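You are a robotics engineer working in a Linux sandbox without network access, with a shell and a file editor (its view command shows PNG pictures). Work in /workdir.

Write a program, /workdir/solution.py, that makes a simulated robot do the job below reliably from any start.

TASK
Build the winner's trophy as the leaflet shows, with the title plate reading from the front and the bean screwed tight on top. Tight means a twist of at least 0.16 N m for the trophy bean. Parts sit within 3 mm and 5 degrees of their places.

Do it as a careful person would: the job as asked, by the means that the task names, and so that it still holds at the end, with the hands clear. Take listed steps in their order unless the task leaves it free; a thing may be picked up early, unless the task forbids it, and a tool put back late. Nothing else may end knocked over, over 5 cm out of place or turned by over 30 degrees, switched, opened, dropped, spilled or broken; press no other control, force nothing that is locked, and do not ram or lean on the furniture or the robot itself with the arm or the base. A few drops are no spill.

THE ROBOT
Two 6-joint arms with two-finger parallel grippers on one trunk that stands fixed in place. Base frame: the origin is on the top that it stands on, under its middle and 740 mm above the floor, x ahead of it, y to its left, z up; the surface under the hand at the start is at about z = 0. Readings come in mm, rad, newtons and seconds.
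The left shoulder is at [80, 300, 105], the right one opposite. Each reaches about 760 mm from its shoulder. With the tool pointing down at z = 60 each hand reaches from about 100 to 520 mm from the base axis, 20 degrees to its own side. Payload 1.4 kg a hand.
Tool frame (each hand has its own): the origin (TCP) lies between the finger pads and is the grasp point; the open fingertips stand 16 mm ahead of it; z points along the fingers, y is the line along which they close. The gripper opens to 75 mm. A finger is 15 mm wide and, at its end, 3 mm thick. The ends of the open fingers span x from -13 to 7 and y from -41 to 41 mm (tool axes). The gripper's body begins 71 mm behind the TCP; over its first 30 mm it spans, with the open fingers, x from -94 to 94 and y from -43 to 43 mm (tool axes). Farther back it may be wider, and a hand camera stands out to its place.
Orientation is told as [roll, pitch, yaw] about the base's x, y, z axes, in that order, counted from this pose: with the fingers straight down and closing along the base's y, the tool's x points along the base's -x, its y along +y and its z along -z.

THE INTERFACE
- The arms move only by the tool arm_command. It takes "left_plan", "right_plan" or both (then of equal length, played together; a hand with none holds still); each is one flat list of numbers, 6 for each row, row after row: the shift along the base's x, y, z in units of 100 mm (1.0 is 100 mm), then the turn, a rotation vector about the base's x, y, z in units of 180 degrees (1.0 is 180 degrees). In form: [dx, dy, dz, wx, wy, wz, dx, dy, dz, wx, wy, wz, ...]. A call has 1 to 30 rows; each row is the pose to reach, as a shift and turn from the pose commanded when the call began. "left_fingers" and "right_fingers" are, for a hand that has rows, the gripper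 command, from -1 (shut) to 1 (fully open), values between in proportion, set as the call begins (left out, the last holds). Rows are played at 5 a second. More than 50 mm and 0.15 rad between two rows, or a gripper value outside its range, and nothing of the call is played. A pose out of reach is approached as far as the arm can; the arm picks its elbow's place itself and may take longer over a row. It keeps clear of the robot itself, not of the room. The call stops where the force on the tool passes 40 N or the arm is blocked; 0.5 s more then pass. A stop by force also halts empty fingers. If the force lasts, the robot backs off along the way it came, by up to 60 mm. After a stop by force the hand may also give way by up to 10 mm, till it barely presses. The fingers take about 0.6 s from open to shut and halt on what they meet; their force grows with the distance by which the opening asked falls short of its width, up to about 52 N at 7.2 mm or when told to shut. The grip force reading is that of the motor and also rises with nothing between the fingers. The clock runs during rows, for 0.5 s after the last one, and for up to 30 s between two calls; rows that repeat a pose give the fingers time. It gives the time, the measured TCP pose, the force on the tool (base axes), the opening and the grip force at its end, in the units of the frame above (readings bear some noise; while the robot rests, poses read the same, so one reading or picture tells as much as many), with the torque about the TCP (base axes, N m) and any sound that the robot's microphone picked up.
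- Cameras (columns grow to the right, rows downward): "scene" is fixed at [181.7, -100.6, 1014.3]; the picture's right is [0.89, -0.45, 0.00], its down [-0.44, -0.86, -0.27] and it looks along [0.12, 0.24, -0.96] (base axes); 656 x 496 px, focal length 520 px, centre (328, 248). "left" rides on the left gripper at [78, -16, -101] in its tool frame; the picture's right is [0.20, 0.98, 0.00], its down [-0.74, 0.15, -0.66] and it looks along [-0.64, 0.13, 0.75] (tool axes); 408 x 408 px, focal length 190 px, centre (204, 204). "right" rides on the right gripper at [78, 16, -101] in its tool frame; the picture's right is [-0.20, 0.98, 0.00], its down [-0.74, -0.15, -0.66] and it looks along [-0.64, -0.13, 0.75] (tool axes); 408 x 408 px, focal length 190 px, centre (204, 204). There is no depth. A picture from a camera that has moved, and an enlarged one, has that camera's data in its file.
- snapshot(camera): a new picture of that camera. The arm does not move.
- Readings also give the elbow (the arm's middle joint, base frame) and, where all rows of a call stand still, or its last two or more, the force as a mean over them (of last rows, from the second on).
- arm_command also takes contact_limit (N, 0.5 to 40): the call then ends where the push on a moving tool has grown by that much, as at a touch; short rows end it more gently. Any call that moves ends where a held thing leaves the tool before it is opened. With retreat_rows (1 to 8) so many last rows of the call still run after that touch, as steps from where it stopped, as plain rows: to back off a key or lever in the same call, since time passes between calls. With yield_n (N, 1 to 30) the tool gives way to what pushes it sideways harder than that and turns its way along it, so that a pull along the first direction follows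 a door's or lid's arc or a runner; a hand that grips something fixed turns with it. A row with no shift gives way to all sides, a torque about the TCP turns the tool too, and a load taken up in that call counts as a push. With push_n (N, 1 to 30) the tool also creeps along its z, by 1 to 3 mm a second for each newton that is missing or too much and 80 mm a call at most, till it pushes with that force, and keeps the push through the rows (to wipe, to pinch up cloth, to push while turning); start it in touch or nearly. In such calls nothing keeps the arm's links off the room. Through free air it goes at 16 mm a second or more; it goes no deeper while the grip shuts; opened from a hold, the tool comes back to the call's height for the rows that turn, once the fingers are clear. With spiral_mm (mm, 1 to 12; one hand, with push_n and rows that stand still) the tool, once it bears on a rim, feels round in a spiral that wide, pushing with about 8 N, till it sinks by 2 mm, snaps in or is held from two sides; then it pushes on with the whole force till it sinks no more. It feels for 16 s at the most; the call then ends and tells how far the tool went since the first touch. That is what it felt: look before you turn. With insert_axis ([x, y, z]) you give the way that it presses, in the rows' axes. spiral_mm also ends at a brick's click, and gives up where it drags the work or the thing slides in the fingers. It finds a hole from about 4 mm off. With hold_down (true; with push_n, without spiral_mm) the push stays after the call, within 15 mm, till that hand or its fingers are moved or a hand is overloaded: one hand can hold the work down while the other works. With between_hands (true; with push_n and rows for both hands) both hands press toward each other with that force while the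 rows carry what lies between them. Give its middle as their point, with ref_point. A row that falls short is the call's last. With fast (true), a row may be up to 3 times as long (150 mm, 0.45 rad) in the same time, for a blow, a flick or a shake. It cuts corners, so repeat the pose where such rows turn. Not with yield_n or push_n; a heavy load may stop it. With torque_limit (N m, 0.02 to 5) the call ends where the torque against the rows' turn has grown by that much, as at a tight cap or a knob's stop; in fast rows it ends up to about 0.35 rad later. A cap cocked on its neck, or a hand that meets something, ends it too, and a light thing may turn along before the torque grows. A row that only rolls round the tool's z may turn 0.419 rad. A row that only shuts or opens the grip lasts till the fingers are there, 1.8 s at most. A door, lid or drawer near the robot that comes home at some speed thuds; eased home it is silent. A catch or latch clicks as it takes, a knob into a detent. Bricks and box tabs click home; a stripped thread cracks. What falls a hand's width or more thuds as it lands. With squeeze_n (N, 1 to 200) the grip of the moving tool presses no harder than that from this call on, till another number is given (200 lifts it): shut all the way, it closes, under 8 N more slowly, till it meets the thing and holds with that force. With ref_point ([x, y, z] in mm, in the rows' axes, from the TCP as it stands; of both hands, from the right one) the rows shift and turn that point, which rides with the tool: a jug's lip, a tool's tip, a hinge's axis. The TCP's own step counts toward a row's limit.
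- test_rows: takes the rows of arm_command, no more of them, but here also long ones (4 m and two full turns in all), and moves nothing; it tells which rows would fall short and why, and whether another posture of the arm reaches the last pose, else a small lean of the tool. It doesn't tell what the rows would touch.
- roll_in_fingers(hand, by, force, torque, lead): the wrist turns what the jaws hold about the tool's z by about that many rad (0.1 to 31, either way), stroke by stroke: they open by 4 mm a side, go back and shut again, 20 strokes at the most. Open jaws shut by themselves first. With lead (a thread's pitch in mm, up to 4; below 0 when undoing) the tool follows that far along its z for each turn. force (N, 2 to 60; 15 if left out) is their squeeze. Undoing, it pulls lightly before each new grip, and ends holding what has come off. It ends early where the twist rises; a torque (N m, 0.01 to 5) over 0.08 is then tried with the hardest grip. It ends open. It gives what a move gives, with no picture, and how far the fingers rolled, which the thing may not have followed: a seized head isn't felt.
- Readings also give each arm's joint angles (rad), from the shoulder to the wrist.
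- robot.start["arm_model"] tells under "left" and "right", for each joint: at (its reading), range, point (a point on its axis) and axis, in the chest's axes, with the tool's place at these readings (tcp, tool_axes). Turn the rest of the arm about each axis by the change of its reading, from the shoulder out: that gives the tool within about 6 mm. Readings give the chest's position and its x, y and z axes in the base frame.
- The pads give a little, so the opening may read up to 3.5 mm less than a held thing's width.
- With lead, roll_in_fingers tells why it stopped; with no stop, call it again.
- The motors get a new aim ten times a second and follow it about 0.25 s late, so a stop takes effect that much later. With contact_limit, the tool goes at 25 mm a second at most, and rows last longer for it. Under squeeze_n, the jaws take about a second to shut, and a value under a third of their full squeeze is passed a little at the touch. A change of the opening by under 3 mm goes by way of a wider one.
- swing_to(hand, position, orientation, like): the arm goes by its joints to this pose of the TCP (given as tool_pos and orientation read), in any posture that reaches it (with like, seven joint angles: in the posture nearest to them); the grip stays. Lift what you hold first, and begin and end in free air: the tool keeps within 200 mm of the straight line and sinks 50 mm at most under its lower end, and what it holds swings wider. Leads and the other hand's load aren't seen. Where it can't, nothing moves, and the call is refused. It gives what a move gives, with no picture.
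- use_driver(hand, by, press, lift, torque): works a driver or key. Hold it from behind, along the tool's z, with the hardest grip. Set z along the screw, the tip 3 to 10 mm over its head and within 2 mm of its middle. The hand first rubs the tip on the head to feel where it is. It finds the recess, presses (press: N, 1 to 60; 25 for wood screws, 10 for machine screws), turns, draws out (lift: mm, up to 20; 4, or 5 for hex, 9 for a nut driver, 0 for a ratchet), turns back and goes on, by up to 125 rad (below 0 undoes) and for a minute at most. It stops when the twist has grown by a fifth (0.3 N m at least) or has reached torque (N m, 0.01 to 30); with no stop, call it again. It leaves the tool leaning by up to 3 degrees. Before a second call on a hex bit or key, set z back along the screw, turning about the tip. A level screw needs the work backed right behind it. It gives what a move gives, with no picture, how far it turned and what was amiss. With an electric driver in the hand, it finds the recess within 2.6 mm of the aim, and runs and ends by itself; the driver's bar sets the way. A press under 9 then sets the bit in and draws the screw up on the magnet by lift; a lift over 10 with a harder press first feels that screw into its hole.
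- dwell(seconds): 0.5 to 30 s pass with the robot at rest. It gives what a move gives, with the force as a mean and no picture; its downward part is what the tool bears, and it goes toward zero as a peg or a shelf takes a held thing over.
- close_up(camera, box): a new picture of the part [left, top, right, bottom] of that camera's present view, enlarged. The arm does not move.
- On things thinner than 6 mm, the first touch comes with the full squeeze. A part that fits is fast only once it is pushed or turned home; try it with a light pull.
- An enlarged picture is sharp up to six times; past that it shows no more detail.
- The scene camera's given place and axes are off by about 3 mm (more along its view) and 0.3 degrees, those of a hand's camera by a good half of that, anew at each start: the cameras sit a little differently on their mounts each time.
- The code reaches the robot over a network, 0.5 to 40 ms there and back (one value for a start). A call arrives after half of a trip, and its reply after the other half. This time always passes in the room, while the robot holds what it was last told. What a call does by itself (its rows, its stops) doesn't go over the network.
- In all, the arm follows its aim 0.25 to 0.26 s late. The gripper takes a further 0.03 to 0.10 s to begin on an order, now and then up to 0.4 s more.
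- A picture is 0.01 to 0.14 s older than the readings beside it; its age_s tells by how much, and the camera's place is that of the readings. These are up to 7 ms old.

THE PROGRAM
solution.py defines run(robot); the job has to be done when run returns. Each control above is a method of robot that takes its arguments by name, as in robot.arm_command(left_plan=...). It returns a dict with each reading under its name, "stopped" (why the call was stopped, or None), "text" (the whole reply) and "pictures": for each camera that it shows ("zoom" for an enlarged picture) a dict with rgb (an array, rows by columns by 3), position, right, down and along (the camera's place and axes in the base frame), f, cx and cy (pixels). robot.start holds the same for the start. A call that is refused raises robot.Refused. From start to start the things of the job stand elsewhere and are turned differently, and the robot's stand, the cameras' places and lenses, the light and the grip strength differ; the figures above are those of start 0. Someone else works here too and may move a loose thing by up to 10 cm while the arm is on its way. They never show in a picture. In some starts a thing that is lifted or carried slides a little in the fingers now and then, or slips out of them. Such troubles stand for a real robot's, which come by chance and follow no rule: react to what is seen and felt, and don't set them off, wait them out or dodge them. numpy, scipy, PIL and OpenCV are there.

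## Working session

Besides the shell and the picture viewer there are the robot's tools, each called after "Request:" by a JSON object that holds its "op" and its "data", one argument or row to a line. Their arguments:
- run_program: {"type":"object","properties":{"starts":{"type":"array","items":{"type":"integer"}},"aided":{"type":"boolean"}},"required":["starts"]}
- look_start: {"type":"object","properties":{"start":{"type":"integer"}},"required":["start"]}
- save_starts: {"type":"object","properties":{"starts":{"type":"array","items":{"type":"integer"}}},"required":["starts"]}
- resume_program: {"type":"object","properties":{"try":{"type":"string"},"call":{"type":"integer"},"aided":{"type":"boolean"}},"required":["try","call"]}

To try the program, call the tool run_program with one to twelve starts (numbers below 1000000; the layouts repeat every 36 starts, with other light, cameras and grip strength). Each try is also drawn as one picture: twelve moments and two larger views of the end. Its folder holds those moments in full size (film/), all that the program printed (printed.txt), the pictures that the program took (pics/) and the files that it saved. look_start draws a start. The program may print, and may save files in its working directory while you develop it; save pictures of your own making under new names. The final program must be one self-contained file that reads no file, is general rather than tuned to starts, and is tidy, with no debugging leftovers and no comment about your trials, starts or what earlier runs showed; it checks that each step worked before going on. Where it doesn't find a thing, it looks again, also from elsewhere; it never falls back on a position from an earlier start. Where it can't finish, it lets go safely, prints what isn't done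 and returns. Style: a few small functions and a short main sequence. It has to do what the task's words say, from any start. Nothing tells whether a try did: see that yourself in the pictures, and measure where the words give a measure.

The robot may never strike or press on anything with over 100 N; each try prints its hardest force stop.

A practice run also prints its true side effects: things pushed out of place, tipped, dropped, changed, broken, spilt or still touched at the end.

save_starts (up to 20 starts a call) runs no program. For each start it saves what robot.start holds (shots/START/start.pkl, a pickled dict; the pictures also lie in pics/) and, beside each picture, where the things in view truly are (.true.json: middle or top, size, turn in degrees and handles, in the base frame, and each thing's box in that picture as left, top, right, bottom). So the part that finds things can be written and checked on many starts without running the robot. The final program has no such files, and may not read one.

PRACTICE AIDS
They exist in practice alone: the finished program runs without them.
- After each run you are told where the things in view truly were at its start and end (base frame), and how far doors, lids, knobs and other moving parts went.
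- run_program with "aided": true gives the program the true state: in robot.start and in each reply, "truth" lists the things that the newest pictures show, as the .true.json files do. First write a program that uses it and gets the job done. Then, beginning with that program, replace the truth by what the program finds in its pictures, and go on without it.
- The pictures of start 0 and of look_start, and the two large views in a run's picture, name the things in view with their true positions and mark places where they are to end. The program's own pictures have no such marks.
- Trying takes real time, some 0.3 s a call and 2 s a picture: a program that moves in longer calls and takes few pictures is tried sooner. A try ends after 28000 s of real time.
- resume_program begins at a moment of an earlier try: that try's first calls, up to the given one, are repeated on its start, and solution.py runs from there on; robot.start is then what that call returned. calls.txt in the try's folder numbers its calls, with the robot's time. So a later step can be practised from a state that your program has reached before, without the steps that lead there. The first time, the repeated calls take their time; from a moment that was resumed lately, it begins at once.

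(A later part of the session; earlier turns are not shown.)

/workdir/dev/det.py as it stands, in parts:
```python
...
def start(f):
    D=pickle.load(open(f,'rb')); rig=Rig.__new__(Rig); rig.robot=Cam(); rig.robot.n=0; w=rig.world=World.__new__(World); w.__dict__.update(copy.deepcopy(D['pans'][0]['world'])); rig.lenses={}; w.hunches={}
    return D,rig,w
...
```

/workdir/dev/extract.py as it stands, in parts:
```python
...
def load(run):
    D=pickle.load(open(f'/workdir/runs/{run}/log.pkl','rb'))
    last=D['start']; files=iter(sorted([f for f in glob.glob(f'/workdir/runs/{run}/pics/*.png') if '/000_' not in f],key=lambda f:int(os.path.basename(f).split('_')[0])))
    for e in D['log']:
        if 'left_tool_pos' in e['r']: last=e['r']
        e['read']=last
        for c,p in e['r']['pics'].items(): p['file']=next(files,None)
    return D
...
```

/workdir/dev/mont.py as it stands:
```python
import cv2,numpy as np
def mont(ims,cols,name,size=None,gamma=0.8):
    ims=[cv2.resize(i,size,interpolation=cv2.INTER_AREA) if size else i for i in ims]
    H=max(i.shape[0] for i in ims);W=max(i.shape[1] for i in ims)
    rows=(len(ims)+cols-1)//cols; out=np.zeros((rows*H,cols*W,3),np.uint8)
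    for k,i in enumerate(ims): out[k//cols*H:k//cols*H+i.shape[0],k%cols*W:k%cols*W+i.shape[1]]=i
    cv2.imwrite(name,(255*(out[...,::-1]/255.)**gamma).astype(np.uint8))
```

Request:
{"op": "run_program", "data": {
  "starts": [120,121,122,123,124,125,126,127,128,129,130,131],
  "aided": true
}}

```text
start 120: the program ran to its end; ended at 789 s after 503 calls; force stops 0; side effects: none; picture: runs/034_start120/film.png
truly, at the start (base frame, mm): title plate middle [286.0, 269.0, 26.0], turned -66.0 degrees; trophy foot middle [310.0, -195.0, 9.0], turned -71.0 degrees; trophy column middle [91.0, 70.0, 17.0], turned 148.0 degrees; trophy collar middle [356.0, -330.0, 6.0], turned 129.0 degrees; trophy stem middle [464.0, 499.0, 10.0], turned 104.0 degrees; trophy saucer middle [449.0, 107.0, 10.0], turned 162.0 degrees; trophy lid middle [509.0, -149.0, 9.0], turned -44.0 degrees; trophy bean middle [222.0, -349.0, 29.0], turned -118.0 degrees; plate rest middle [286.0, 269.0, 9.0], turned -66.0 degrees; trophy plinth middle [290.0, 100.0, 105.0], turned -90.0 degrees; leaflet middle [640.0, 124.0, 133.0], turned -93.0 degrees
truly, at the end (base frame, mm): title plate middle [240.0, 101.0, 60.0], turned -90.0 degrees; trophy stem middle [303.0, 99.0, 116.0], turned 33.0 degrees; trophy saucer middle [303.0, 100.0, 136.0], turned 164.0 degrees; trophy cup middle [302.0, 91.0, 165.0], turned -88.0 degrees; trophy lid middle [302.0, 101.0, 192.0], turned -4.0 degrees; trophy bean middle [302.0, 100.0, 230.0], turned 38.0 degrees; plate rest middle [283.0, 267.0, 9.0], turned -65.0 degrees
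Trouble with the lid: the right arm cannot reach its goal
The trophy is built and the bean is tight.

start 121: the program ran to its end; ended at 764 s after 484 calls; force stops 0; side effects: none; picture: runs/034_start121/film.png
truly, at the start (base frame, mm): title plate middle [366.0, 266.0, 26.0], turned -104.0 degrees; trophy foot middle [66.0, -104.0, 9.0], turned -178.0 degrees; trophy column middle [207.0, 427.0, 17.0], turned 52.0 degrees; trophy collar middle [458.0, 203.0, 6.0], turned -99.0 degrees; trophy stem middle [113.0, 151.0, 10.0], turned 39.0 degrees; trophy saucer middle [212.0, -294.0, 10.0], turned 157.0 degrees; trophy cup middle [499.0, 383.0, 19.0], turned -38.0 degrees; trophy lid middle [437.0, -61.0, 9.0], turned -79.0 degrees; trophy bean middle [301.0, -334.0, 29.0], turned -114.0 degrees; plate rest middle [366.0, 266.0, 9.0], turned -104.0 degrees; trophy plinth middle [290.0, 50.0, 105.0], turned -90.0 degrees; leaflet middle [677.0, 120.0, 133.0], turned -91.0 degrees
truly, at the end (base frame, mm): title plate middle [240.0, 50.0, 60.0], turned -90.0 degrees; trophy foot middle [301.0, 50.0, 51.0], turned 116.0 degrees; trophy collar middle [303.0, 50.0, 100.0], turned -127.0 degrees; trophy stem middle [303.0, 49.0, 116.0], turned 129.0 degrees; trophy saucer middle [303.0, 49.0, 136.0], turned 126.0 degrees; trophy cup middle [301.0, 39.0, 165.0], turned -97.0 degrees; trophy lid middle [303.0, 50.0, 192.0], turned -67.0 degrees; trophy bean middle [302.0, 50.0, 229.0], turned 129.0 degrees; plate rest middle [365.0, 266.0, 9.0], turned -104.0 degrees
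The trophy is built and the bean is tight.

start 122: the program ran to its end; ended at 876 s after 516 calls; force stops 0; side effects: none; picture: runs/034_start122/film.png
truly, at the start (base frame, mm): title plate middle [400.0, 223.0, 26.0], turned -107.0 degrees; trophy foot middle [356.0, -234.0, 9.0], turned -57.0 degrees; trophy column middle [393.0, -84.0, 17.0], turned 42.0 degrees; trophy collar middle [415.0, 121.0, 6.0], turned -31.0 degrees; trophy stem middle [305.0, 192.0, 10.0], turned 91.0 degrees; trophy saucer middle [157.0, -87.0, 10.0], turned 154.0 degrees; trophy cup middle [207.0, 181.0, 19.0], turned -4.0 degrees; trophy lid middle [138.0, -384.0, 9.0], turned 173.0 degrees; trophy bean middle [256.0, -132.0, 29.0], turned -24.0 degrees; plate rest middle [400.0, 223.0, 9.0], turned -107.0 degrees; trophy plinth middle [290.0, 50.0, 105.0], turned -90.0 degrees; leaflet middle [647.0, 107.0, 133.0], turned -94.0 degrees
truly, at the end (base frame, mm): title plate middle [240.0, 49.0, 60.0], turned -90.0 degrees; trophy foot middle [302.0, 49.0, 51.0], turned 29.0 degrees; trophy column middle [302.0, 51.0, 77.0], turned 86.0 degrees; trophy collar middle [303.0, 49.0, 100.0], turned 6.0 degrees; trophy stem middle [303.0, 49.0, 116.0], turned 98.0 degrees; trophy saucer middle [303.0, 50.0, 136.0], turned 171.0 degrees; trophy cup middle [303.0, 40.0, 165.0], turned -88.0 degrees; trophy lid middle [302.0, 50.0, 192.0], turned -113.0 degrees; trophy bean middle [302.0, 50.0, 230.0], turned 64.0 degrees; plate rest middle [400.0, 223.0, 9.0], turned -107.0 degrees
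Trouble with the plate: the plate does not go into its place
Trouble with the bean: the right arm cannot reach along its way
While drawing back: the right arm cannot reach along its way
While drawing back: the right arm cannot reach along its way
The trophy is built and the bean is tight.

start 123: the program ran to its end; ended at 839 s after 518 calls; force stops 0; side effects: none; picture: runs/034_start123/film.png
truly, at the start (base frame, mm): title plate middle [449.0, 146.0, 26.0], turned -74.0 degrees; trophy foot middle [294.0, -214.0, 9.0], turned -171.0 degrees; trophy column middle [425.0, -50.0, 17.0], turned -15.0 degrees; trophy collar middle [467.0, -160.0, 6.0], turned -61.0 degrees; trophy stem middle [135.0, 60.0, 10.0], turned -121.0 degrees; trophy saucer middle [238.0, -473.0, 10.0], turned 102.0 degrees; trophy cup middle [302.0, 204.0, 19.0], turned -6.0 degrees; trophy lid middle [219.0, -329.0, 9.0], turned -53.0 degrees; trophy bean middle [380.0, -224.0, 29.0], turned -169.0 degrees; plate rest middle [449.0, 146.0, 9.0], turned -74.0 degrees; trophy plinth middle [290.0, -50.0, 105.0], turned -90.0 degrees; leaflet middle [662.0, 11.0, 133.0], turned -86.0 degrees
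truly, at the end (base frame, mm): title plate middle [240.0, -50.0, 60.0], turned -90.0 degrees; trophy foot middle [303.0, -50.0, 51.0], turned -100.0 degrees; trophy column middle [303.0, -50.0, 77.0], turned -94.0 degrees; trophy collar middle [302.0, -50.0, 100.0], turned -71.0 degrees; trophy saucer middle [303.0, -50.0, 136.0], turned -153.0 degrees; trophy cup middle [303.0, -60.0, 165.0], turned -88.0 degrees; trophy lid middle [302.0, -50.0, 192.0], turned -72.0 degrees; trophy bean middle [302.0, -50.0, 230.0], turned -126.0 degrees
Trouble with the collar: the collar is not where it was
Trouble with the bean: the right arm cannot reach along its way
While drawing back: the right arm cannot reach along its way
While drawing back: the right arm cannot reach along its way
The trophy is built and the bean is tight.

start 124: the program ran to its end; ended at 804 s after 500 calls; force stops 0; side effects: none; picture: runs/034_start124/film.png
truly, at the start (base frame, mm): title plate middle [346.0, 247.0, 26.0], turned -87.0 degrees; trophy foot middle [455.0, -78.0, 9.0], turned 117.0 degrees; trophy column middle [493.0, 128.0, 17.0], turned 18.0 degrees; trophy collar middle [202.0, -60.0, 6.0], turned 9.0 degrees; trophy stem middle [502.0, 428.0, 10.0], turned -102.0 degrees; trophy saucer middle [49.0, -143.0, 10.0], turned -68.0 degrees; trophy cup middle [153.0, 47.0, 19.0], turned -172.0 degrees; trophy lid middle [345.0, -228.0, 9.0], turned 165.0 degrees; trophy bean middle [372.0, -373.0, 29.0], turned 68.0 degrees; plate rest middle [346.0, 247.0, 9.0], turned -87.0 degrees; trophy plinth middle [290.0, 50.0, 105.0], turned -90.0 degrees; leaflet middle [650.0, 100.0, 133.0], turned -84.0 degrees
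truly, at the end (base frame, mm): title plate middle [240.0, 50.0, 60.0], turned -90.0 degrees; trophy stem middle [302.0, 49.0, 116.0], turned -174.0 degrees; trophy saucer middle [302.0, 50.0, 136.0], turned -166.0 degrees; trophy cup middle [302.0, 40.0, 165.0], turned -91.0 degrees; trophy lid middle [303.0, 50.0, 192.0], turned -155.0 degrees; trophy bean middle [302.0, 50.0, 230.0], turned 61.0 degrees; plate rest middle [346.0, 247.0, 9.0], turned -87.0 degrees
Trouble with the stem: the stem is not where it was
The trophy is built and the bean is tight.

start 125: the program ran to its end; ended at 243 s after 214 calls; force stops 0; side effects: none; picture: runs/034_start125/film.png
truly, at the start (base frame, mm): title plate middle [322.0, 212.0, 26.0], turned -61.0 degrees; trophy foot middle [422.0, -221.0, 9.0], turned 166.0 degrees; trophy collar middle [196.0, -120.0, 6.0], turned -76.0 degrees; trophy stem middle [471.0, 186.0, 10.0], turned 14.0 degrees; trophy saucer middle [293.0, -239.0, 10.0], turned -46.0 degrees; trophy cup middle [439.0, 39.0, 19.0], turned -94.0 degrees; trophy lid middle [144.0, -232.0, 9.0], turned 80.0 degrees; trophy bean middle [446.0, -397.0, 29.0], turned 16.0 degrees; plate rest middle [322.0, 212.0, 9.0], turned -61.0 degrees; leaflet middle [612.0, 91.0, 133.0], turned -93.0 degrees; trophy plinth middle [240.0, 0.0, 105.0], turned -90.0 degrees
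truly, at the end (base frame, mm): title plate middle [190.0, 0.0, 60.0], turned -90.0 degrees; trophy foot middle [422.0, -221.0, 9.0], turned 166.0 degrees; trophy column middle [202.0, 393.0, 17.0], turned -104.0 degrees; trophy collar middle [196.0, -120.0, 6.0], turned -76.0 degrees; trophy stem middle [471.0, 186.0, 10.0], turned 14.0 degrees; trophy saucer middle [293.0, -239.0, 10.0], turned -46.0 degrees; trophy cup middle [439.0, 39.0, 19.0], turned -94.0 degrees; trophy lid middle [144.0, -232.0, 9.0], turned 80.0 degrees; trophy bean middle [446.0, -397.0, 29.0], turned 16.0 degrees
Trouble with the foot: no hand can take the foot
Trouble with the foot: no hand can take the foot
Trouble with the foot: no hand can take the foot
Trouble with the foot: no hand can take the foot
Trouble with the foot: no hand can take the foot
Trouble with the foot: no hand can take the foot
Trouble with the foot: no hand can take the foot
Not done: foot, column, collar, stem, saucer, cup, lid, bean (the foot was tried too often)

start 126: the program ran to its end; ended at 845 s after 527 calls; force stops 0; side effects: none; picture: runs/034_start126/film.png
truly, at the start (base frame, mm): title plate middle [361.0, 156.0, 26.0], turned -97.0 degrees; trophy foot middle [223.0, -456.0, 9.0], turned -156.0 degrees; trophy column middle [262.0, 224.0, 17.0], turned 116.0 degrees; trophy collar middle [433.0, 27.0, 6.0], turned 65.0 degrees; trophy stem middle [321.0, 375.0, 10.0], turned 106.0 degrees; trophy saucer middle [123.0, -149.0, 10.0], turned -36.0 degrees; trophy cup middle [496.0, 251.0, 19.0], turned -7.0 degrees; trophy lid middle [319.0, -180.0, 9.0], turned 157.0 degrees; trophy bean middle [163.0, -527.0, 29.0], turned 121.0 degrees; plate rest middle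 [361.0, 156.0, 9.0], turned -97.0 degrees; leaflet middle [633.0, -160.0, 133.0], turned -96.0 degrees; trophy plinth middle [290.0, -50.0, 105.0], turned -90.0 degrees
truly, at the end (base frame, mm): title plate middle [240.0, -50.0, 60.0], turned -90.0 degrees; trophy foot middle [302.0, -50.0, 51.0], turned -84.0 degrees; trophy column middle [303.0, -50.0, 77.0], turned 72.0 degrees; trophy collar middle [303.0, -50.0, 100.0], turned 33.0 degrees; trophy stem middle [303.0, -51.0, 116.0], turned 34.0 degrees; trophy saucer middle [301.0, -50.0, 136.0], turned -118.0 degrees; trophy cup middle [301.0, -61.0, 165.0], turned -93.0 degrees; trophy lid middle [302.0, -49.0, 192.0], turned 177.0 degrees; trophy bean middle [302.0, -50.0, 230.0], turned -138.0 degrees
Trouble with the bean: the left arm cannot reach along its way
While drawing back: the left arm cannot reach along its way
While drawing back: the left arm cannot reach along its way
The trophy is built and the bean is tight.

start 127: the program ran to its end; ended at 942 s after 588 calls; force stops 0; side effects: none; picture: runs/034_start127/film.png
truly, at the start (base frame, mm): title plate middle [350.0, 213.0, 26.0], turned -66.0 degrees; trophy foot middle [201.0, -209.0, 9.0], turned 7.0 degrees; trophy column middle [406.0, 124.0, 17.0], turned -90.0 degrees; trophy collar middle [414.0, -159.0, 6.0], turned 60.0 degrees; trophy stem middle [239.0, 127.0, 10.0], turned 127.0 degrees; trophy saucer middle [403.0, 19.0, 10.0], turned 8.0 degrees; trophy cup middle [206.0, 232.0, 19.0], turned 148.0 degrees; trophy lid middle [357.0, -360.0, 9.0], turned 175.0 degrees; trophy bean middle [316.0, -212.0, 29.0], turned -118.0 degrees; plate rest middle [350.0, 213.0, 9.0], turned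 -66.0 degrees; leaflet middle [603.0, 46.0, 133.0], turned -93.0 degrees; trophy plinth middle [240.0, 0.0, 105.0], turned -90.0 degrees
truly, at the end (base frame, mm): title plate middle [189.0, 0.0, 60.0], turned -90.0 degrees; trophy foot middle [252.0, 0.0, 51.0], turned -4.0 degrees; trophy column middle [252.0, -1.0, 77.0], turned -100.0 degrees; trophy collar middle [252.0, -1.0, 100.0], turned 106.0 degrees; trophy stem middle [252.0, -1.0, 116.0], turned -175.0 degrees; trophy saucer middle [253.0, 0.0, 135.0], turned -28.0 degrees; trophy cup middle [249.0, -9.0, 164.0], turned -112.0 degrees; trophy lid middle [252.0, -1.0, 192.0], turned -138.0 degrees; trophy bean middle [252.0, 0.0, 229.0], turned 107.0 degrees
The trophy is built and the bean is tight.

start 128: the program ran to its end; ended at 899 s after 679 calls; force stops 0; side effects: none; picture: runs/034_start128/film.png
truly, at the start (base frame, mm): title plate middle [280.0, -18.0, 26.0], turned -82.0 degrees; trophy foot middle [281.0, -419.0, 9.0], turned -125.0 degrees; trophy column middle [356.0, 9.0, 17.0], turned 91.0 degrees; trophy collar middle [427.0, -568.0, 6.0], turned 105.0 degrees; trophy stem middle [120.0, 108.0, 10.0], turned -55.0 degrees; trophy saucer middle [475.0, -41.0, 10.0], turned 71.0 degrees; trophy cup middle [359.0, 148.0, 19.0], turned 168.0 degrees; trophy lid middle [448.0, -285.0, 9.0], turned -70.0 degrees; trophy bean middle [268.0, -254.0, 29.0], turned 35.0 degrees; trophy plinth middle [290.0, -150.0, 105.0], turned -90.0 degrees; leaflet middle [660.0, -162.0, 133.0], turned -91.0 degrees; plate rest middle [280.0, -18.0, 9.0], turned -82.0 degrees
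truly, at the end (base frame, mm): title plate middle [240.0, -149.0, 60.0], turned -90.0 degrees; trophy foot middle [303.0, -150.0, 51.0], turned -100.0 degrees; trophy column middle [303.0, -150.0, 77.0], turned 88.0 degrees; trophy collar middle [303.0, -149.0, 100.0], turned 165.0 degrees; trophy saucer middle [303.0, -151.0, 136.0], turned 40.0 degrees; trophy cup middle [445.0, 133.0, 19.0], turned -18.0 degrees; trophy lid middle [448.0, -285.0, 9.0], turned -70.0 degrees; trophy bean middle [268.0, -254.0, 29.0], turned 35.0 degrees
Trouble with the cup: the left hand cannot bring the cup to its place
Trouble with the cup: the left hand cannot bring the cup to its place
Trouble with the cup: the left hand cannot bring the cup to its place
Trouble with the cup: the left hand cannot bring the cup to its place
Trouble with the cup: the left hand cannot bring the cup to its place
Trouble with the cup: the left hand cannot bring the cup to its place
Trouble with the cup: the left arm was stopped: stopped in row 9 (left hand): the held thing left the tool; the commanded pose is now the measured one
Not done: cup, lid, bean (the cup was tried too often)

start 129: the program ran to its end; ended at 816 s after 533 calls; force stops 0; side effects: none; picture: runs/034_start129/film.png
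truly, at the start (base frame, mm): title plate middle [295.0, 147.0, 26.0], turned -105.0 degrees; trophy foot middle [280.0, -497.0, 9.0], turned -167.0 degrees; trophy column middle [415.0, -92.0, 17.0], turned 145.0 degrees; trophy collar middle [322.0, -411.0, 6.0], turned 13.0 degrees; trophy stem middle [312.0, 299.0, 10.0], turned 156.0 degrees; trophy saucer middle [478.0, 18.0, 10.0], turned 61.0 degrees; trophy cup middle [126.0, 113.0, 19.0], turned -92.0 degrees; trophy lid middle [135.0, -146.0, 9.0], turned 57.0 degrees; trophy bean middle [408.0, -314.0, 29.0], turned 157.0 degrees; plate rest middle [295.0, 147.0, 9.0], turned -105.0 degrees; trophy plinth middle [290.0, -50.0, 105.0], turned -90.0 degrees; leaflet middle [656.0, -79.0, 133.0], turned -88.0 degrees
truly, at the end (base frame, mm): title plate middle [240.0, -50.0, 60.0], turned -91.0 degrees; trophy foot middle [302.0, -49.0, 51.0], turned -32.0 degrees; trophy column middle [302.0, -49.0, 77.0], turned 71.0 degrees; trophy stem middle [302.0, -50.0, 116.0], turned 71.0 degrees; trophy saucer middle [303.0, -50.0, 136.0], turned 39.0 degrees; trophy cup middle [303.0, -60.0, 165.0], turned -89.0 degrees; trophy lid middle [303.0, -50.0, 192.0], turned -36.0 degrees; trophy bean middle [302.0, -50.0, 230.0], turned -127.0 degrees
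Trouble with the collar: the collar is not where it was
Trouble with the bean: the right arm cannot reach along its way
While drawing back: the right arm cannot reach along its way
While drawing back: the right arm cannot reach along its way
The trophy is built and the bean is tight.

start 130: the program ran to its end; ended at 189 s after 139 calls; force stops 0; side effects: trophy foot is still touched; picture: runs/034_start130/film.png
truly, at the start (base frame, mm): title plate middle [405.0, 350.0, 26.0], turned -76.0 degrees; trophy foot middle [174.0, -331.0, 9.0], turned 55.0 degrees; trophy column middle [405.0, 229.0, 17.0], turned 43.0 degrees; trophy collar middle [510.0, 177.0, 6.0], turned -82.0 degrees; trophy stem middle [511.0, 397.0, 10.0], turned 0.0 degrees; trophy saucer middle [458.0, -106.0, 10.0], turned -17.0 degrees; trophy cup middle [271.0, 297.0, 19.0], turned 10.0 degrees; trophy lid middle [59.0, -170.0, 9.0], turned 149.0 degrees; trophy bean middle [399.0, -289.0, 29.0], turned 75.0 degrees; plate rest middle [405.0, 350.0, 9.0], turned -76.0 degrees; trophy plinth middle [290.0, 150.0, 105.0], turned -90.0 degrees; leaflet middle [662.0, 96.0, 133.0], turned -91.0 degrees
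truly, at the end (base frame, mm): title plate middle [240.0, 151.0, 60.0], turned -90.0 degrees; trophy foot middle [326.0, -487.0, 363.0], turned 54.0 degrees; trophy column middle [405.0, 229.0, 17.0], turned 43.0 degrees; trophy collar middle [510.0, 177.0, 6.0], turned -82.0 degrees; trophy stem middle [511.0, 397.0, 10.0], turned 0.0 degrees; trophy saucer middle [458.0, -106.0, 10.0], turned -17.0 degrees; trophy cup middle [271.0, 297.0, 19.0], turned 10.0 degrees; trophy lid middle [59.0, -170.0, 9.0], turned 149.0 degrees; trophy bean middle [399.0, -289.0, 29.0], turned 75.0 degrees; plate rest middle [403.0, 349.0, 9.0], turned -77.0 degrees
Trouble with the foot: there is no free spot for the foot
While drawing back: the right arm cannot reach along its way
While drawing back: the right arm cannot reach along its way
Trouble with the foot: there is no free spot for the foot
Trouble with the foot: there is no free spot for the foot
Trouble with the foot: there is no free spot for the foot
Trouble with the foot: there is no free spot for the foot
Trouble with the foot: there is no free spot for the foot
Trouble with the foot: there is no free spot for the foot
Not done: foot, column, collar, stem, saucer, cup, lid, bean (the foot was tried too often)

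start 131: the program ran to its end; ended at 1050 s after 733 calls; force stops 0; side effects: none; picture: runs/034_start131/film.png
truly, at the start (base frame, mm): title plate middle [336.0, 277.0, 26.0], turned -69.0 degrees; trophy foot middle [372.0, -321.0, 9.0], turned -15.0 degrees; trophy column middle [340.0, 171.0, 17.0], turned 146.0 degrees; trophy collar middle [279.0, -317.0, 6.0], turned 131.0 degrees; trophy stem middle [491.0, 425.0, 10.0], turned -172.0 degrees; trophy saucer middle [438.0, -72.0, 10.0], turned -54.0 degrees; trophy cup middle [120.0, 99.0, 19.0], turned -149.0 degrees; trophy lid middle [132.0, -34.0, 9.0], turned 175.0 degrees; trophy bean middle [295.0, -131.0, 29.0], turned 16.0 degrees; plate rest middle [336.0, 277.0, 9.0], turned -69.0 degrees; trophy plinth middle [290.0, 50.0, 105.0], turned -90.0 degrees; leaflet middle [643.0, 153.0, 133.0], turned -83.0 degrees
truly, at the end (base frame, mm): title plate middle [240.0, 50.0, 60.0], turned -90.0 degrees; trophy foot middle [302.0, 50.0, 51.0], turned 39.0 degrees; trophy column middle [302.0, 50.0, 77.0], turned -169.0 degrees; trophy collar middle [303.0, 51.0, 100.0], turned -143.0 degrees; trophy stem middle [303.0, 49.0, 116.0], turned 134.0 degrees; trophy saucer middle [302.0, 49.0, 136.0], turned -58.0 degrees; trophy cup middle [303.0, 39.0, 165.0], turned -91.0 degrees; trophy lid middle [302.0, 50.0, 192.0], turned 155.0 degrees; trophy bean middle [302.0, 50.0, 230.0], turned 52.0 degrees; plate rest middle [336.0, 277.0, 9.0], turned -69.0 degrees
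Trouble with the plate: the plate does not go into its place
Trouble with the collar: the collar is not where it was
The trophy is built and the bean is tight.
```

```bash
cd /workdir; for s in 121 127; do echo == $s; awk '/DONE lid/{f=1} f' runs/034_start$s/notes.txt | grep -v "fit " | grep -E "stroke|inspect|turn cup|TROUBLE|DONE" | sed "s/'size'[^]]*]//; s/{'name': 'trophy plinth'.*//" | cut -c1-260 | awk 'NR<3||1' | tail -n 22; grep -E "inspect cup" runs/034_start$s/notes.txt | head -5| cut -c1-200; done
```

```text
== 121
[391] stroke False False turned 114 [-3.3  0.   0. ] [0.07, -0.1, 0.07] [([302.0, 50.0, 234.0], 92.0, 0), ([303.0, 39.0, 165.0], -88.0, 0), ([290.0, 50.0, 105.0], -90.0, 0)]
[396] stroke False False turned 114 [-4.   0.6 -1.1] [0.0, -0.26, 0.04] [([302.0, 50.0, 234.0], -23.0, 0), ([303.0, 39.0, 165.0], -88.0, 0), ([290.0, 50.0, 105.0], -90.0, 0)]
[401] stroke False False turned 113 [-4.   0.2 -0.2] [0.03, -0.13, -0.01] [([302.0, 50.0, 233.0], -127.0, 0), ([303.0, 39.0, 165.0], -88.0, 0), ([290.0, 50.0, 105.0], -90.0, 0)]
[406] stroke False False turned 113 [-5.   0.3 -0.3] [-0.11, -0.25, 0.12] [([302.0, 50.0, 233.0], 107.0, 0), ([303.0, 39.0, 165.0], -88.0, 0), ([290.0, 50.0, 105.0], -90.0, 0)]
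[411] stroke False False turned 114 [-4.9  0.8 -1.1] [-0.07, -0.21, 0.04] [([302.0, 50.0, 233.0], -6.0, 0), ([303.0, 39.0, 165.0], -88.0, 0), ([290.0, 50.0, 105.0], -90.0, 0)]
[416] stroke False False turned 113 [-3.4  0.3  0.7] [0.01, -0.07, 0.05] [([302.0, 50.0, 232.0], -118.0, 0), ([303.0, 39.0, 165.0], -88.0, 0), ([290.0, 50.0, 105.0], -90.0, 0)]
[421] stroke False False turned 113 [-6.4  1.6 -1. ] [-0.07, -0.24, 0.1] [([302.0, 50.0, 232.0], 127.0, 0), ([303.0, 39.0, 165.0], -88.0, 0), ([290.0, 50.0, 105.0], -90.0, 0)]
[426] stroke False False turned 113 [-3.3  0.1  0. ] [0.06, -0.03, 0.08] [([302.0, 50.0, 231.0], 15.0, 0), ([303.0, 39.0, 165.0], -88.0, 0), ([290.0, 50.0, 105.0], -90.0, 0)]
[431] stroke False False turned 113 [-5.1  0.3  0.5] [-0.04, -0.28, 0.08] [([302.0, 50.0, 231.0], -101.0, 0), ([303.0, 39.0, 165.0], -88.0, 0), ([290.0, 50.0, 105.0], -90.0, 0)]
[436] stroke False False turned 113 [-3.4 -0.6 -0.1] [0.11, 0.01, 0.1] [([302.0, 50.0, 231.0], 144.0, 0), ([303.0, 39.0, 165.0], -88.0, 0), ([290.0, 50.0, 105.0], -90.0, 0)]
[441] stroke False False turned 113 [-4.4 -0.1 -0.5] [0.04, -0.11, 0.01] [([302.0, 50.0, 230.0], 33.0, 0), ([303.0, 39.0, 165.0], -88.0, 0), ([290.0, 50.0, 105.0], -90.0, 0)]
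[446] stroke False False turned 113 [-5.   1.9  0.8] [-0.04, -0.15, 0.08] [([302.0, 50.0, 230.0], -80.0, 0), ([303.0, 39.0, 165.0], -88.0, 0), ([290.0, 50.0, 105.0], -90.0, 0)]
[451] stroke False False turned 112 [-2.9 -0.1  0.3] [0.09, 0.04, 0.15] [([302.0, 50.0, 229.0], 168.0, 0), ([302.0, 39.0, 165.0], -90.0, 0), ([290.0, 50.0, 105.0], -90.0, 0)]
[456] stroke False True turned 48 [0.2 1.4 0.9] [0.05, -0.07, -0.09] [([302.0, 50.0, 229.0], 145.0, 0), ([302.0, 39.0, 165.0], -92.0, 0), ([290.0, 50.0, 105.0], -90.0, 0)]
[461] stroke True False turned 12 [ 1.  -3.2  2.9] [-0.19, -0.1, 0.1] [([302.0, 50.0, 229.0], 133.0, 0), ([301.0, 39.0, 165.0], -95.0, 0), ([290.0, 50.0, 105.0], -90.0, 0)]
[466] stroke False True turned 36 [-0.1  0.9  0.3] [0.18, -0.02, -0.05] [([302.0, 50.0, 229.0], 133.0, 0), ([301.0, 39.0, 165.0], -95.0, 0), ([290.0, 50.0, 105.0], -90.0, 0)]
[471] stroke True True turned 4 [-1.3  1.7  0.2] [0.3, 0.04, -0.03] [([302.0, 50.0, 229.0], 129.0, 0), ([301.0, 39.0, 165.0], -97.0, 0), ([290.0, 50.0, 105.0], -90.0, 0)]
[476] inspect bean left None 1 [-0.02 -0.01  0.43] yaw -41.0 sd 2.5 {'name': 'trophy bean', 'centre': [302.0, 50.0, 229.0], , 'yaw': 129.0, 'tilt': 0, 'foot_top_z': [200.0, 258.0]} 
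[477] inspect cup left None 1 [-0.11 -0.56  0.67] yaw -88.4 sd 0.6 {'name': 'trophy cup', 'centre': [301.0, 39.0, 165.0], , 'yaw': -97.0, 'tilt': 0, 'foot_top_z': [146.0, 184.0]} 
[478] inspect cup right None 1 [-0.11 -0.57  0.61] yaw -88.4 sd 0.6 {'name': 'trophy cup', 'centre': [301.0, 39.0, 165.0], , 'yaw': -97.0, 'tilt': 0, 'foot_top_z': [146.0, 184.0]} 
[480] inspect cup left 0 2 [-0.16 -0.55  0.6 ] yaw -87.4 sd 0.6 {'name': 'trophy cup', 'centre': [301.0, 39.0, 165.0], , 'yaw': -97.0, 'tilt': 0, 'foot_top_z': [146.0, 184.0]} 
[480] DONE bean wall 2355
[299] inspect cup left None 1 [-0.28 -0.29  0.4 ] yaw -91.1 sd 0.7 {'name': 'trophy cup', 'centre': [302.0, 39.0, 165.0], 'size': [78.0, 58.0, 38.0], 'yaw': -90.0, 'tilt': 0, 'foot_top_z': [146.0, 184
[300] inspect cup right None 2 [-0.33 -0.33  0.1 ] yaw -91.4 sd 0.6 {'name': 'trophy cup', 'centre': [302.0, 39.0, 165.0], 'size': [78.0, 58.0, 38.0], 'yaw': -90.0, 'tilt': 0, 'foot_top_z': [146.0, 18
[311] inspect cup left None 1 [-0.13 -0.1   0.58] yaw -90.8 sd 0.7 {'name': 'trophy cup', 'centre': [302.0, 40.0, 165.0], 'size': [78.0, 58.0, 38.0], 'yaw': -90.0, 'tilt': 0, 'foot_top_z': [146.0, 184
[312] inspect cup right None 2 [-0.03 -0.17  0.59] yaw -91.1 sd 0.6 {'name': 'trophy cup', 'centre': [302.0, 40.0, 165.0], 'size': [78.0, 58.0, 38.0], 'yaw': -90.0, 'tilt': 0, 'foot_top_z': [146.0, 18
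[322] inspect cup left None 1 [-0.26 -0.22  0.61] yaw -88.3 sd 0.7 {'name': 'trophy cup', 'centre': [303.0, 39.0, 165.0], 'size': [78.0, 58.0, 38.0], 'yaw': -88.0, 'tilt': 0, 'foot_top_z': [146.0, 184
== 127
[521] stroke False True turned 2 [-3.  -2.3 -0.5] [0.11, -0.07, -0.02] [([252.0, 0.0, 229.0], 115.0, 0), ([250.0, -9.0, 164.0], -105.0, 0), ([240.0, 0.0, 105.0], -90.0, 0)]
[526] stroke True True turned 0 [-2.2 -2.9 -0.8] [0.19, 0.03, 0.02] [([252.0, 0.0, 229.0], 114.0, 0), ([250.0, -9.0, 164.0], -105.0, 0), ([240.0, 0.0, 105.0], -90.0, 0)]
[531] inspect bean left None 1 [0.16 0.   1.12] yaw -83.8 sd 2.9 {'name': 'trophy bean', 'centre': [252.0, 0.0, 229.0], , 'yaw': 114.0, 'tilt': 0, 'foot_top_z': [200.0, 258.0]} 
[532] inspect cup left None 1 [0.47 0.79 0.39] yaw -89.8 sd 3.0 {'name': 'trophy cup', 'centre': [250.0, -9.0, 164.0], , 'yaw': -105.0, 'tilt': 0, 'foot_top_z': [145.0, 183.0]} 
[533] inspect cup right None 1 [0.48 0.79 0.39] yaw -89.9 sd 3.0 {'name': 'trophy cup', 'centre': [250.0, -9.0, 164.0], , 'yaw': -105.0, 'tilt': 0, 'foot_top_z': [145.0, 183.0]} 
[535] inspect cup left 0 2 [0.46 0.78 0.4 ] yaw -89.4 sd 2.8 {'name': 'trophy cup', 'centre': [250.0, -9.0, 164.0], , 'yaw': -105.0, 'tilt': 0, 'foot_top_z': [145.0, 183.0]} 
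[537] inspect cup right 0 2 [0.46 0.78 0.4 ] yaw -89.4 sd 2.8 {'name': 'trophy cup', 'centre': [250.0, -9.0, 164.0], , 'yaw': -105.0, 'tilt': 0, 'foot_top_z': [145.0, 183.0]} 
[539] inspect cup left 9 3 [0.43 0.8  0.42] yaw -88.1 sd 2.4 {'name': 'trophy cup', 'centre': [250.0, -9.0, 164.0], , 'yaw': -105.0, 'tilt': 0, 'foot_top_z': [145.0, 183.0]} 
[541] inspect cup right 9 4 [0.42 0.77 0.42] yaw -81.4 sd 0.7 {'name': 'trophy cup', 'centre': [250.0, -9.0, 164.0], , 'yaw': -105.0, 'tilt': 0, 'foot_top_z': [145.0, 183.0]} 
[541] turn cup right -7.610444111521285 60.58257142245768 -7.610444111521285
[553] inspect cup left None 1 [ 0.46  0.24 -0.06] yaw -88.2 sd 2.9 {'name': 'trophy cup', 'centre': [249.0, -9.0, 164.0], , 'yaw': -110.0, 'tilt': 0, 'foot_top_z': [145.0, 183.0]} 
[554] inspect cup right None 1 [ 0.46  0.24 -0.07] yaw -88.2 sd 2.9 {'name': 'trophy cup', 'centre': [249.0, -9.0, 164.0], , 'yaw': -110.0, 'tilt': 0, 'foot_top_z': [145.0, 183.0]} 
[556] inspect cup left 0 2 [0.43 0.36 0.08] yaw -88.2 sd 2.7 {'name': 'trophy cup', 'centre': [249.0, -9.0, 164.0], , 'yaw': -110.0, 'tilt': 0, 'foot_top_z': [145.0, 183.0]} 
[558] inspect cup right 0 3 [0.32 0.45 0.08] yaw -90.2 sd 0.9 {'name': 'trophy cup', 'centre': [249.0, -9.0, 164.0], , 'yaw': -110.0, 'tilt': 0, 'foot_top_z': [145.0, 183.0]} 
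[568] stroke False True turned 8 [-3.6 -1.1  0.1] [0.08, 0.01, -0.05] [([252.0, 0.0, 229.0], 109.0, 0), ([249.0, -9.0, 164.0], -110.0, 0), ([240.0, 0.0, 105.0], -90.0, 0)]
[573] stroke True True turned 7 [-2.2 -1.1  0.3] [-0.03, 0.2, -0.01] [([252.0, 0.0, 229.0], 106.0, 0), ([249.0, -9.0, 164.0], -112.0, 0), ([240.0, 0.0, 105.0], -90.0, 0)]
[578] inspect bean left None 1 [0.11 0.03 0.79] yaw -80.9 sd 2.8 {'name': 'trophy bean', 'centre': [252.0, 0.0, 229.0], , 'yaw': 107.0, 'tilt': 0, 'foot_top_z': [200.0, 258.0]} 
[579] inspect cup left None 1 [0.44 0.5  0.26] yaw -90.2 sd 3.3 {'name': 'trophy cup', 'centre': [249.0, -9.0, 164.0], , 'yaw': -112.0, 'tilt': 0, 'foot_top_z': [145.0, 183.0]} 
[580] inspect cup right None 1 [0.44 0.51 0.26] yaw -90.2 sd 3.3 {'name': 'trophy cup', 'centre': [249.0, -9.0, 164.0], , 'yaw': -112.0, 'tilt': 0, 'foot_top_z': [145.0, 183.0]} 
[582] inspect cup left 0 2 [0.44 0.55 0.25] yaw -89.9 sd 3.0 {'name': 'trophy cup', 'centre': [249.0, -9.0, 164.0], , 'yaw': -112.0, 'tilt': 0, 'foot_top_z': [145.0, 183.0]} 
[584] inspect cup right 0 3 [0.36 0.62 0.21] yaw -87.9 sd 1.0 {'name': 'trophy cup', 'centre': [249.0, -9.0, 164.0], , 'yaw': -112.0, 'tilt': 0, 'foot_top_z': [145.0, 183.0]} 
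[584] DONE bean wall 2759
[302] inspect cup left None 1 [-0.14 -0.13  0.01] yaw -177.9 sd 0.6 {'name': 'trophy cup', 'centre': [241.0, 0.0, 165.0], 'size': [78.0, 58.0, 38.0], 'yaw': -179.0, 'tilt': 0, 'foot_top_z': [146.0, 18
[303] inspect cup right None 2 [-0.33 -0.03 -0.3 ] yaw -178.2 sd 0.5 {'name': 'trophy cup', 'centre': [241.0, 0.0, 165.0], 'size': [78.0, 58.0, 38.0], 'yaw': -179.0, 'tilt': 0, 'foot_top_z': [146.0, 1
[317] inspect cup left None 1 [0.1  0.19 0.75] yaw -93.0 sd 0.8 {'name': 'trophy cup', 'centre': [253.0, -10.0, 165.0], 'size': [78.0, 58.0, 38.0], 'yaw': -91.0, 'tilt': 0, 'foot_top_z': [146.0, 184.0
[318] inspect cup right None 2 [0.46 0.1  0.62] yaw -92.9 sd 0.5 {'name': 'trophy cup', 'centre': [253.0, -10.0, 165.0], 'size': [78.0, 58.0, 38.0], 'yaw': -91.0, 'tilt': 0, 'foot_top_z': [146.0, 184.
[330] inspect cup left None 1 [0.19 0.13 0.17] yaw -94.7 sd 2.4 {'name': 'trophy cup', 'centre': [253.0, -9.0, 165.0], 'size': [78.0, 58.0, 38.0], 'yaw': -87.0, 'tilt': 0, 'foot_top_z': [146.0, 184.0]
```

```bash
cd /workdir && echo == 125; grep -E "SURVEYED|refused|TROUBLE|DONE" runs/034_start125/notes.txt | cut -c1-200 | head -30; echo == 128; grep -E "SURVEYED|refused|TROUBLE|DONE|stand down|closed cup|STOP" runs/034_start128/notes.txt | cut -c1-200 | tail -32; echo == 130;  grep -E "SURVEYED|refused|TROUBLE|DONE|stand down|closed|STOP|!!" runs/034_start130/notes.txt | cut -c1-200 | head -12; for s in 120 122 123 126 129 131; do echo == $s; grep -E -B3 "TROUBLE" runs/034_start$s/notes.txt | cut -c1-220; done
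```

```text
== 125
[53] SURVEYED foot(2) collar(3) stem(2) saucer(3) cup(2/-1) lid(4) bean(3/8) rest(2/0) leaflet(3/2) plinth(2/0) column(2) wall 143
[84] DONE plate wall 240
[87] refused foot right 35.00257814874628
[89] refused foot right 35.00257814874628
[91] refused foot right 35.00257814874628
[93] refused foot right 35.00257814874628
[95] refused foot right 35.00257814874628
[97] refused foot right 35.00257814874628
[99] refused foot right 35.00257814874628
[101] refused foot right 35.00257814874628
[103] refused foot right 35.00257814874629
[105] refused foot right 35.00257814874628
[107] refused foot right 35.00257814874628
[109] refused foot right 35.00257814874628
[111] refused foot right 35.00257814874628
[113] refused foot right 28.002062518997032
[115] refused foot right 28.002062518997032
[117] refused foot right 22.00162055064052
[119] refused foot right 22.00162055064052
[121] refused foot right 22.00162055064052
[123] refused foot right 22.00162055064052
[125] refused foot right 22.00162055064052
[127] refused foot right 22.00162055064052
[129] refused foot right 22.00162055064052
[131] refused foot right 22.00162055064052
[133] refused foot right 22.00162055064052
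[135] refused foot right 22.00162055064052
[137] refused foot right 22.00162055064052
[139] refused foot right 22.00162055064052
[141] refused foot right 22.00162055064052
== 128
[524] stand down cup [260. 175.   0.]
[533] refused cup right 42.00309377849554
[535] refused cup right 35.00257814874628
[537] refused cup right 35.00257814874628
[539] refused cup right 35.00257814874628
[541] refused cup right 35.00257814874628
[550] closed cup 56.6 [ 2.32 -0.51  0.76] [-0.04  0.07  0.11] [0.26 1.07 1.84]
[552] TROUBLE cup the left hand cannot bring the cup to its place {'name': 'trophy cup', 'centre': [248.0, 164.0, 88.0], 'size': [78.0, 58.0, 38.0], 'yaw': -155.0, 'tilt': 1, 'foot_top_z': [69.0, 108.
[557] stand down cup [330. 175.   0.]
[566] refused cup right 35.00257814874628
[568] refused cup right 35.00257814874629
[570] refused cup right 35.00257814874628
[579] closed cup 56.6 [ 1.59  0.3  -0.2 ] [-0.06  0.03  0.11] [-0.6   1.25  2.3 ]
[581] stand down cup [330. 175.   0.]
[590] refused cup right 35.00257814874628
[592] refused cup right 35.00257814874628
[601] closed cup 57.0 [-1.5  -0.62 -0.39] [ 0.2  -0.35 -0.02] [0.29 0.52 1.85]
[603] TROUBLE cup the left hand cannot bring the cup to its place {'name': 'trophy cup', 'centre': [321.0, 164.0, 82.0], 'size': [78.0, 58.0, 38.0], 'yaw': -148.0, 'tilt': 1, 'foot_top_z': [62.0, 102.
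[608] stand down cup [330. 175.   0.]
[617] refused cup right 35.00257814874628
[626] closed cup 56.6 [-0.19  0.13  0.35] [ 0.09 -0.24 -0.05] [0.22 0.23 2.29]
[628] stand down cup [295. 175.   0.]
[637] refused cup right 35.00257814874628
[639] refused cup right 35.00257814874628
[648] closed cup 56.6 [-0.58  0.08  0.58] [-0.16  0.1  -0.48] [-0.47  1.13  1.68]
[650] TROUBLE cup the left hand cannot bring the cup to its place {'name': 'trophy cup', 'centre': [287.0, 164.0, 84.0], 'size': [78.0, 58.0, 38.0], 'yaw': -143.0, 'tilt': 1, 'foot_top_z': [65.0, 104.
[655] stand down cup [330. 175.   0.]
[664] refused cup right 42.00309377849554
[673] closed cup 56.6 [0.94 1.3  0.27] [ 0.1  -0.23 -0.23] [ 0.32 -0.14  2.28]
[675] stand down cup [330. 140.   0.]
[676] STOPPED stopped in row 9 (left hand): the held thing left the tool; the commanded pose is now the measured one
[676] TROUBLE cup the left arm was stopped: stopped in row 9 (left hand): the held thing left the tool; the commanded pose is now the measured one {'name': 'trophy cup', 'centre': [445.0, 133.0, 19.0]
== 130
[61] SURVEYED foot(5) column(4) collar(5) stem(4) saucer(6) cup(3/-1) lid(4) bean(6/2) rest(4/-0) plinth(10/-0) leaflet(6/0) wall 180
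[64] !! every row is in reach 
[71] closed plate 2.3 [ 2.43  0.81 -0.57] [-0.04  0.22 -0.31] [-0.71 -0.12  0.69]
[91] DONE plate wall 266
[94] !! every row is in reach 
[101] closed foot 54.3 [ 0.63 -0.38  1.22] [-0.03  0.15  0.11] [-1.05 -0.05  2.46]
[103] TROUBLE foot there is no free spot for the foot {'name': 'trophy foot', 'centre': [178.0, -338.0, 73.0], 'size': [56.0, 56.0, 18.0], 'yaw': 56.0, 'tilt': 2, 'foot_top_z': [63.0, 83.0]}
[108] TROUBLE foot there is no free spot for the foot {'name': 'trophy foot', 'centre': [326.0, -487.0, 366.0], 'size': [56.0, 56.0, 18.0], 'yaw': 54.0, 'tilt': 92, 'foot_top_z': [327.0, 406.0]}
[113] TROUBLE foot there is no free spot for the foot {'name': 'trophy foot', 'centre': [325.0, -488.0, 363.0], 'size': [56.0, 56.0, 18.0], 'yaw': 54.0, 'tilt': 91, 'foot_top_z': [323.0, 402.0]}
[117] TROUBLE foot there is no free spot for the foot {'name': 'trophy foot', 'centre': [322.0, -484.0, 367.0], 'size': [56.0, 56.0, 18.0], 'yaw': 54.0, 'tilt': 91, 'foot_top_z': [327.0, 406.0]}
[121] TROUBLE foot there is no free spot for the foot {'name': 'trophy foot', 'centre': [321.0, -484.0, 367.0], 'size': [56.0, 56.0, 18.0], 'yaw': 54.0, 'tilt': 91, 'foot_top_z': [327.0, 406.0]}
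[125] TROUBLE foot there is no free spot for the foot {'name': 'trophy foot', 'centre': [321.0, -484.0, 367.0], 'size': [56.0, 56.0, 18.0], 'yaw': 54.0, 'tilt': 91, 'foot_top_z': [328.0, 407.0]}
== 120
[342]    fit right lid share 0.92 side 0.4 depth -0.4 (d 152 f 754)
[345] closed lid 23.0 [2.06 0.11 0.65] [ 0.02 -0.32 -0.21] [-0.08  0.37  2.51]
[347] ===== lid right tilt 35 ends 0.0 yaw 40
[348] TROUBLE lid the right arm cannot reach its goal {'name': 'trophy lid', 'centre': [510.0, -151.0, 67.0], 'size': [58.0, 58.0, 17.0], 'yaw': -44.0, 'tilt': 2, 'foot_top_z': [57.0, 77.0]}
== 122
[113]    fit left plinth share 0.87 side 0.2 depth 0.0 (d 203 f 468)
[113]    fit left plate share 0.95 side 0.1 depth 0.1 (d 144 f 468)
[113] seen {'plinth', 'plate'} [ 0.15 -0.5  -4.  ] sd [0.33 0.54 0.43] in hand [ 0.22 -2.82 -0.26 -7.12  0.12 -0.01]
[113] TROUBLE plate the plate does not go into its place {'name': 'title plate', 'centre': [240.0, 49.0, 66.0], 'size': [90.0, 3.0, 36.0], 'yaw': -90.0, 'tilt': 2, 'foot_top_z': [47.0, 85.0]}
--
[411]    fit right lid share 0.91 side 0.1 depth -0.2 (d 177 f 559)
[411]    fit right bean share 0.91 side 0.1 depth -0.1 (d 135 f 559)
[411] seen {'lid', 'plinth', 'bean'} [-4.38 -2.59 24.95] sd [0.25 0.57 0.36] in hand [ 0.32 -0.21  1.9  -0.32  0.88 -7.87]
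[411] TROUBLE bean the right arm cannot reach along its way {'name': 'trophy bean', 'centre': [298.0, 47.0, 264.0], 'size': [31.0, 23.0, 58.0], 'yaw': 84.0, 'tilt': 1, 'foot_top_z': [235.0, 294.0]}
== 123
[152] !! every row is in reach 
[154]    fit right collar share 0.71 side 3.4 depth -2.6 (d 178 f 903)
[156]    fit right collar share 0.01 side 0.0 depth 0.0 (d 144 f 936)
[156] TROUBLE collar the collar is not where it was {'name': 'trophy collar', 'centre': [412.0, -152.0, 6.0], 'size': [42.0, 42.0, 12.0], 'yaw': -65.0, 'tilt': 0, 'foot_top_z': [0.0, 12.0]}
--
[381]    fit right lid share 0.88 side 0.4 depth 0.1 (d 179 f 563)
[381]    fit right bean share 0.92 side 0.6 depth -0.0 (d 137 f 563)
[381] seen {'plinth', 'bean', 'lid'} [-1.16 -2.55 25.72] sd [0.32 0.75 0.52] in hand [ -0.6   -0.     2.28  -0.46   1.12 -12.94]
[381] TROUBLE bean the right arm cannot reach along its way {'name': 'trophy bean', 'centre': [301.0, -54.0, 265.0], 'size': [31.0, 23.0, 58.0], 'yaw': -98.0, 'tilt': 0, 'foot_top_z': [236.0, 294.0]}
== 126
[411] stroke False False turned 113 [-5.1  2.1 -3. ] [0.0, -0.1, 0.09] [([302.0, -50.0, 232.0], 117.0, 0), ([301.0, -61.0, 165.0], -92.0, 0), ([290.0, -50.0, 105.0], -90.0, 0)]
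[415] closed bean 27.7 [ 0.28 -0.71 -0.97] [-0.14 -5.04 -0.27] [-1.    5.43 -2.65]
[416] stroke False False turned 113 [-6.9  3.7  0.3] [-0.06, -0.23, 0.06] [([302.0, -50.0, 231.0], 6.0, 0), ([301.0, -61.0, 165.0], -92.0, 0), ([290.0, -50.0, 105.0], -90.0, 0)]
[418] TROUBLE bean the left arm cannot reach along its way {'name': 'trophy bean', 'centre': [302.0, -50.0, 231.0], 'size': [31.0, 23.0, 58.0], 'yaw': 6.0, 'tilt': 0, 'foot_top_z': [202.0, 260.0]}
== 129
[220] !! every row is in reach 
[222]    fit right collar share 0.98 side 0.9 depth -1.0 (d 175 f 924)
[224]    fit right collar share 0.00 side 0.0 depth 0.0 (d 142 f 936)
[224] TROUBLE collar the collar is not where it was {'name': 'trophy collar', 'centre': [241.0, -408.0, 6.0], 'size': [42.0, 42.0, 12.0], 'yaw': 9.0, 'tilt': 0, 'foot_top_z': [0.0, 12.0]}
--
[410]    fit right lid share 0.90 side 0.5 depth -0.3 (d 174 f 543)
[410]    fit right bean share 0.92 side 0.5 depth -0.1 (d 135 f 543)
[410] seen {'plinth', 'bean', 'lid'} [-1.73  0.67 25.01] sd [0.35 1.16 0.78] in hand [ -0.08  -0.32   1.18   0.34  -1.4  -15.77]
[410] TROUBLE bean the right arm cannot reach along its way {'name': 'trophy bean', 'centre': [300.0, -52.0, 265.0], 'size': [31.0, 23.0, 58.0], 'yaw': -99.0, 'tilt': 1, 'foot_top_z': [236.0, 294.0]}
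== 131
[257]    fit left plinth share 0.85 side 0.4 depth -0.1 (d 202 f 459)
[257]    fit left plate share 0.91 side 0.6 depth -0.1 (d 143 f 459)
[257] seen {'plinth', 'plate'} [ 0.42 -2.3  -4.01] sd [0.33 0.46 0.33] in hand [ 0.45 -2.37 -1.18 -7.23  0.17 -0.01]
[257] TROUBLE plate the plate does not go into its place {'name': 'title plate', 'centre': [240.0, 47.0, 66.0], 'size': [90.0, 3.0, 36.0], 'yaw': -90.0, 'tilt': 2, 'foot_top_z': [47.0, 85.0]}
--
[405] SAVED column 452.9
[407] !! every row is in reach 
[409]    fit right collar share 0.01 side 0.0 depth 0.0 (d 174 f 971)
[409] TROUBLE collar the collar is not where it was {'name': 'trophy collar', 'centre': [282.0, -384.0, 6.0], 'size': [42.0, 42.0, 12.0], 'yaw': 130.0, 'tilt': 0, 'foot_top_z': [0.0, 12.0]}
```

```bash
cd /workdir && cat dev/shots.py; python dev/shots.py 034_start127 528 585 5; python - <<'EOF'
import pickle
s=pickle.load(open('/workdir/shots/0/start.pkl','rb'))
for j in s['arm_model']['left']['joints'] if 'joints' in s['arm_model']['left'] else s['arm_model']['left']: print(j if not isinstance(j,dict) else (j['range'],j['axis']))
EOF
```

```text
import sys,pickle,cv2,numpy as np; sys.path.insert(0,'/workdir/dev')
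from mont import mont
D=pickle.load(open(f'/workdir/runs/{sys.argv[1]}/log.pkl','rb')); lo,hi=int(sys.argv[2]),int(sys.argv[3]); cols=int(sys.argv[4]) if len(sys.argv)>4 else 4; sz=1440//cols
only=[int(a) for a in sys.argv[5:]]
ims=[]
for n,j in D['shots']:
    if lo<=n<=hi and (not only or n in only):
        im=cv2.imdecode(j,1)[...,::-1].copy(); im=cv2.resize(im,(sz,sz*im.shape[0]//im.shape[1]),interpolation=cv2.INTER_AREA); cv2.putText(im,str(n),(4,18),0,.6,(255,255,0),2); ims.append(im)
print(len(ims)); mont(ims[:cols*cols],cols,'/workdir/tmp/a.png',gamma=.7)
20
at
range
point
axis
slides
tcp
tool_axes
```

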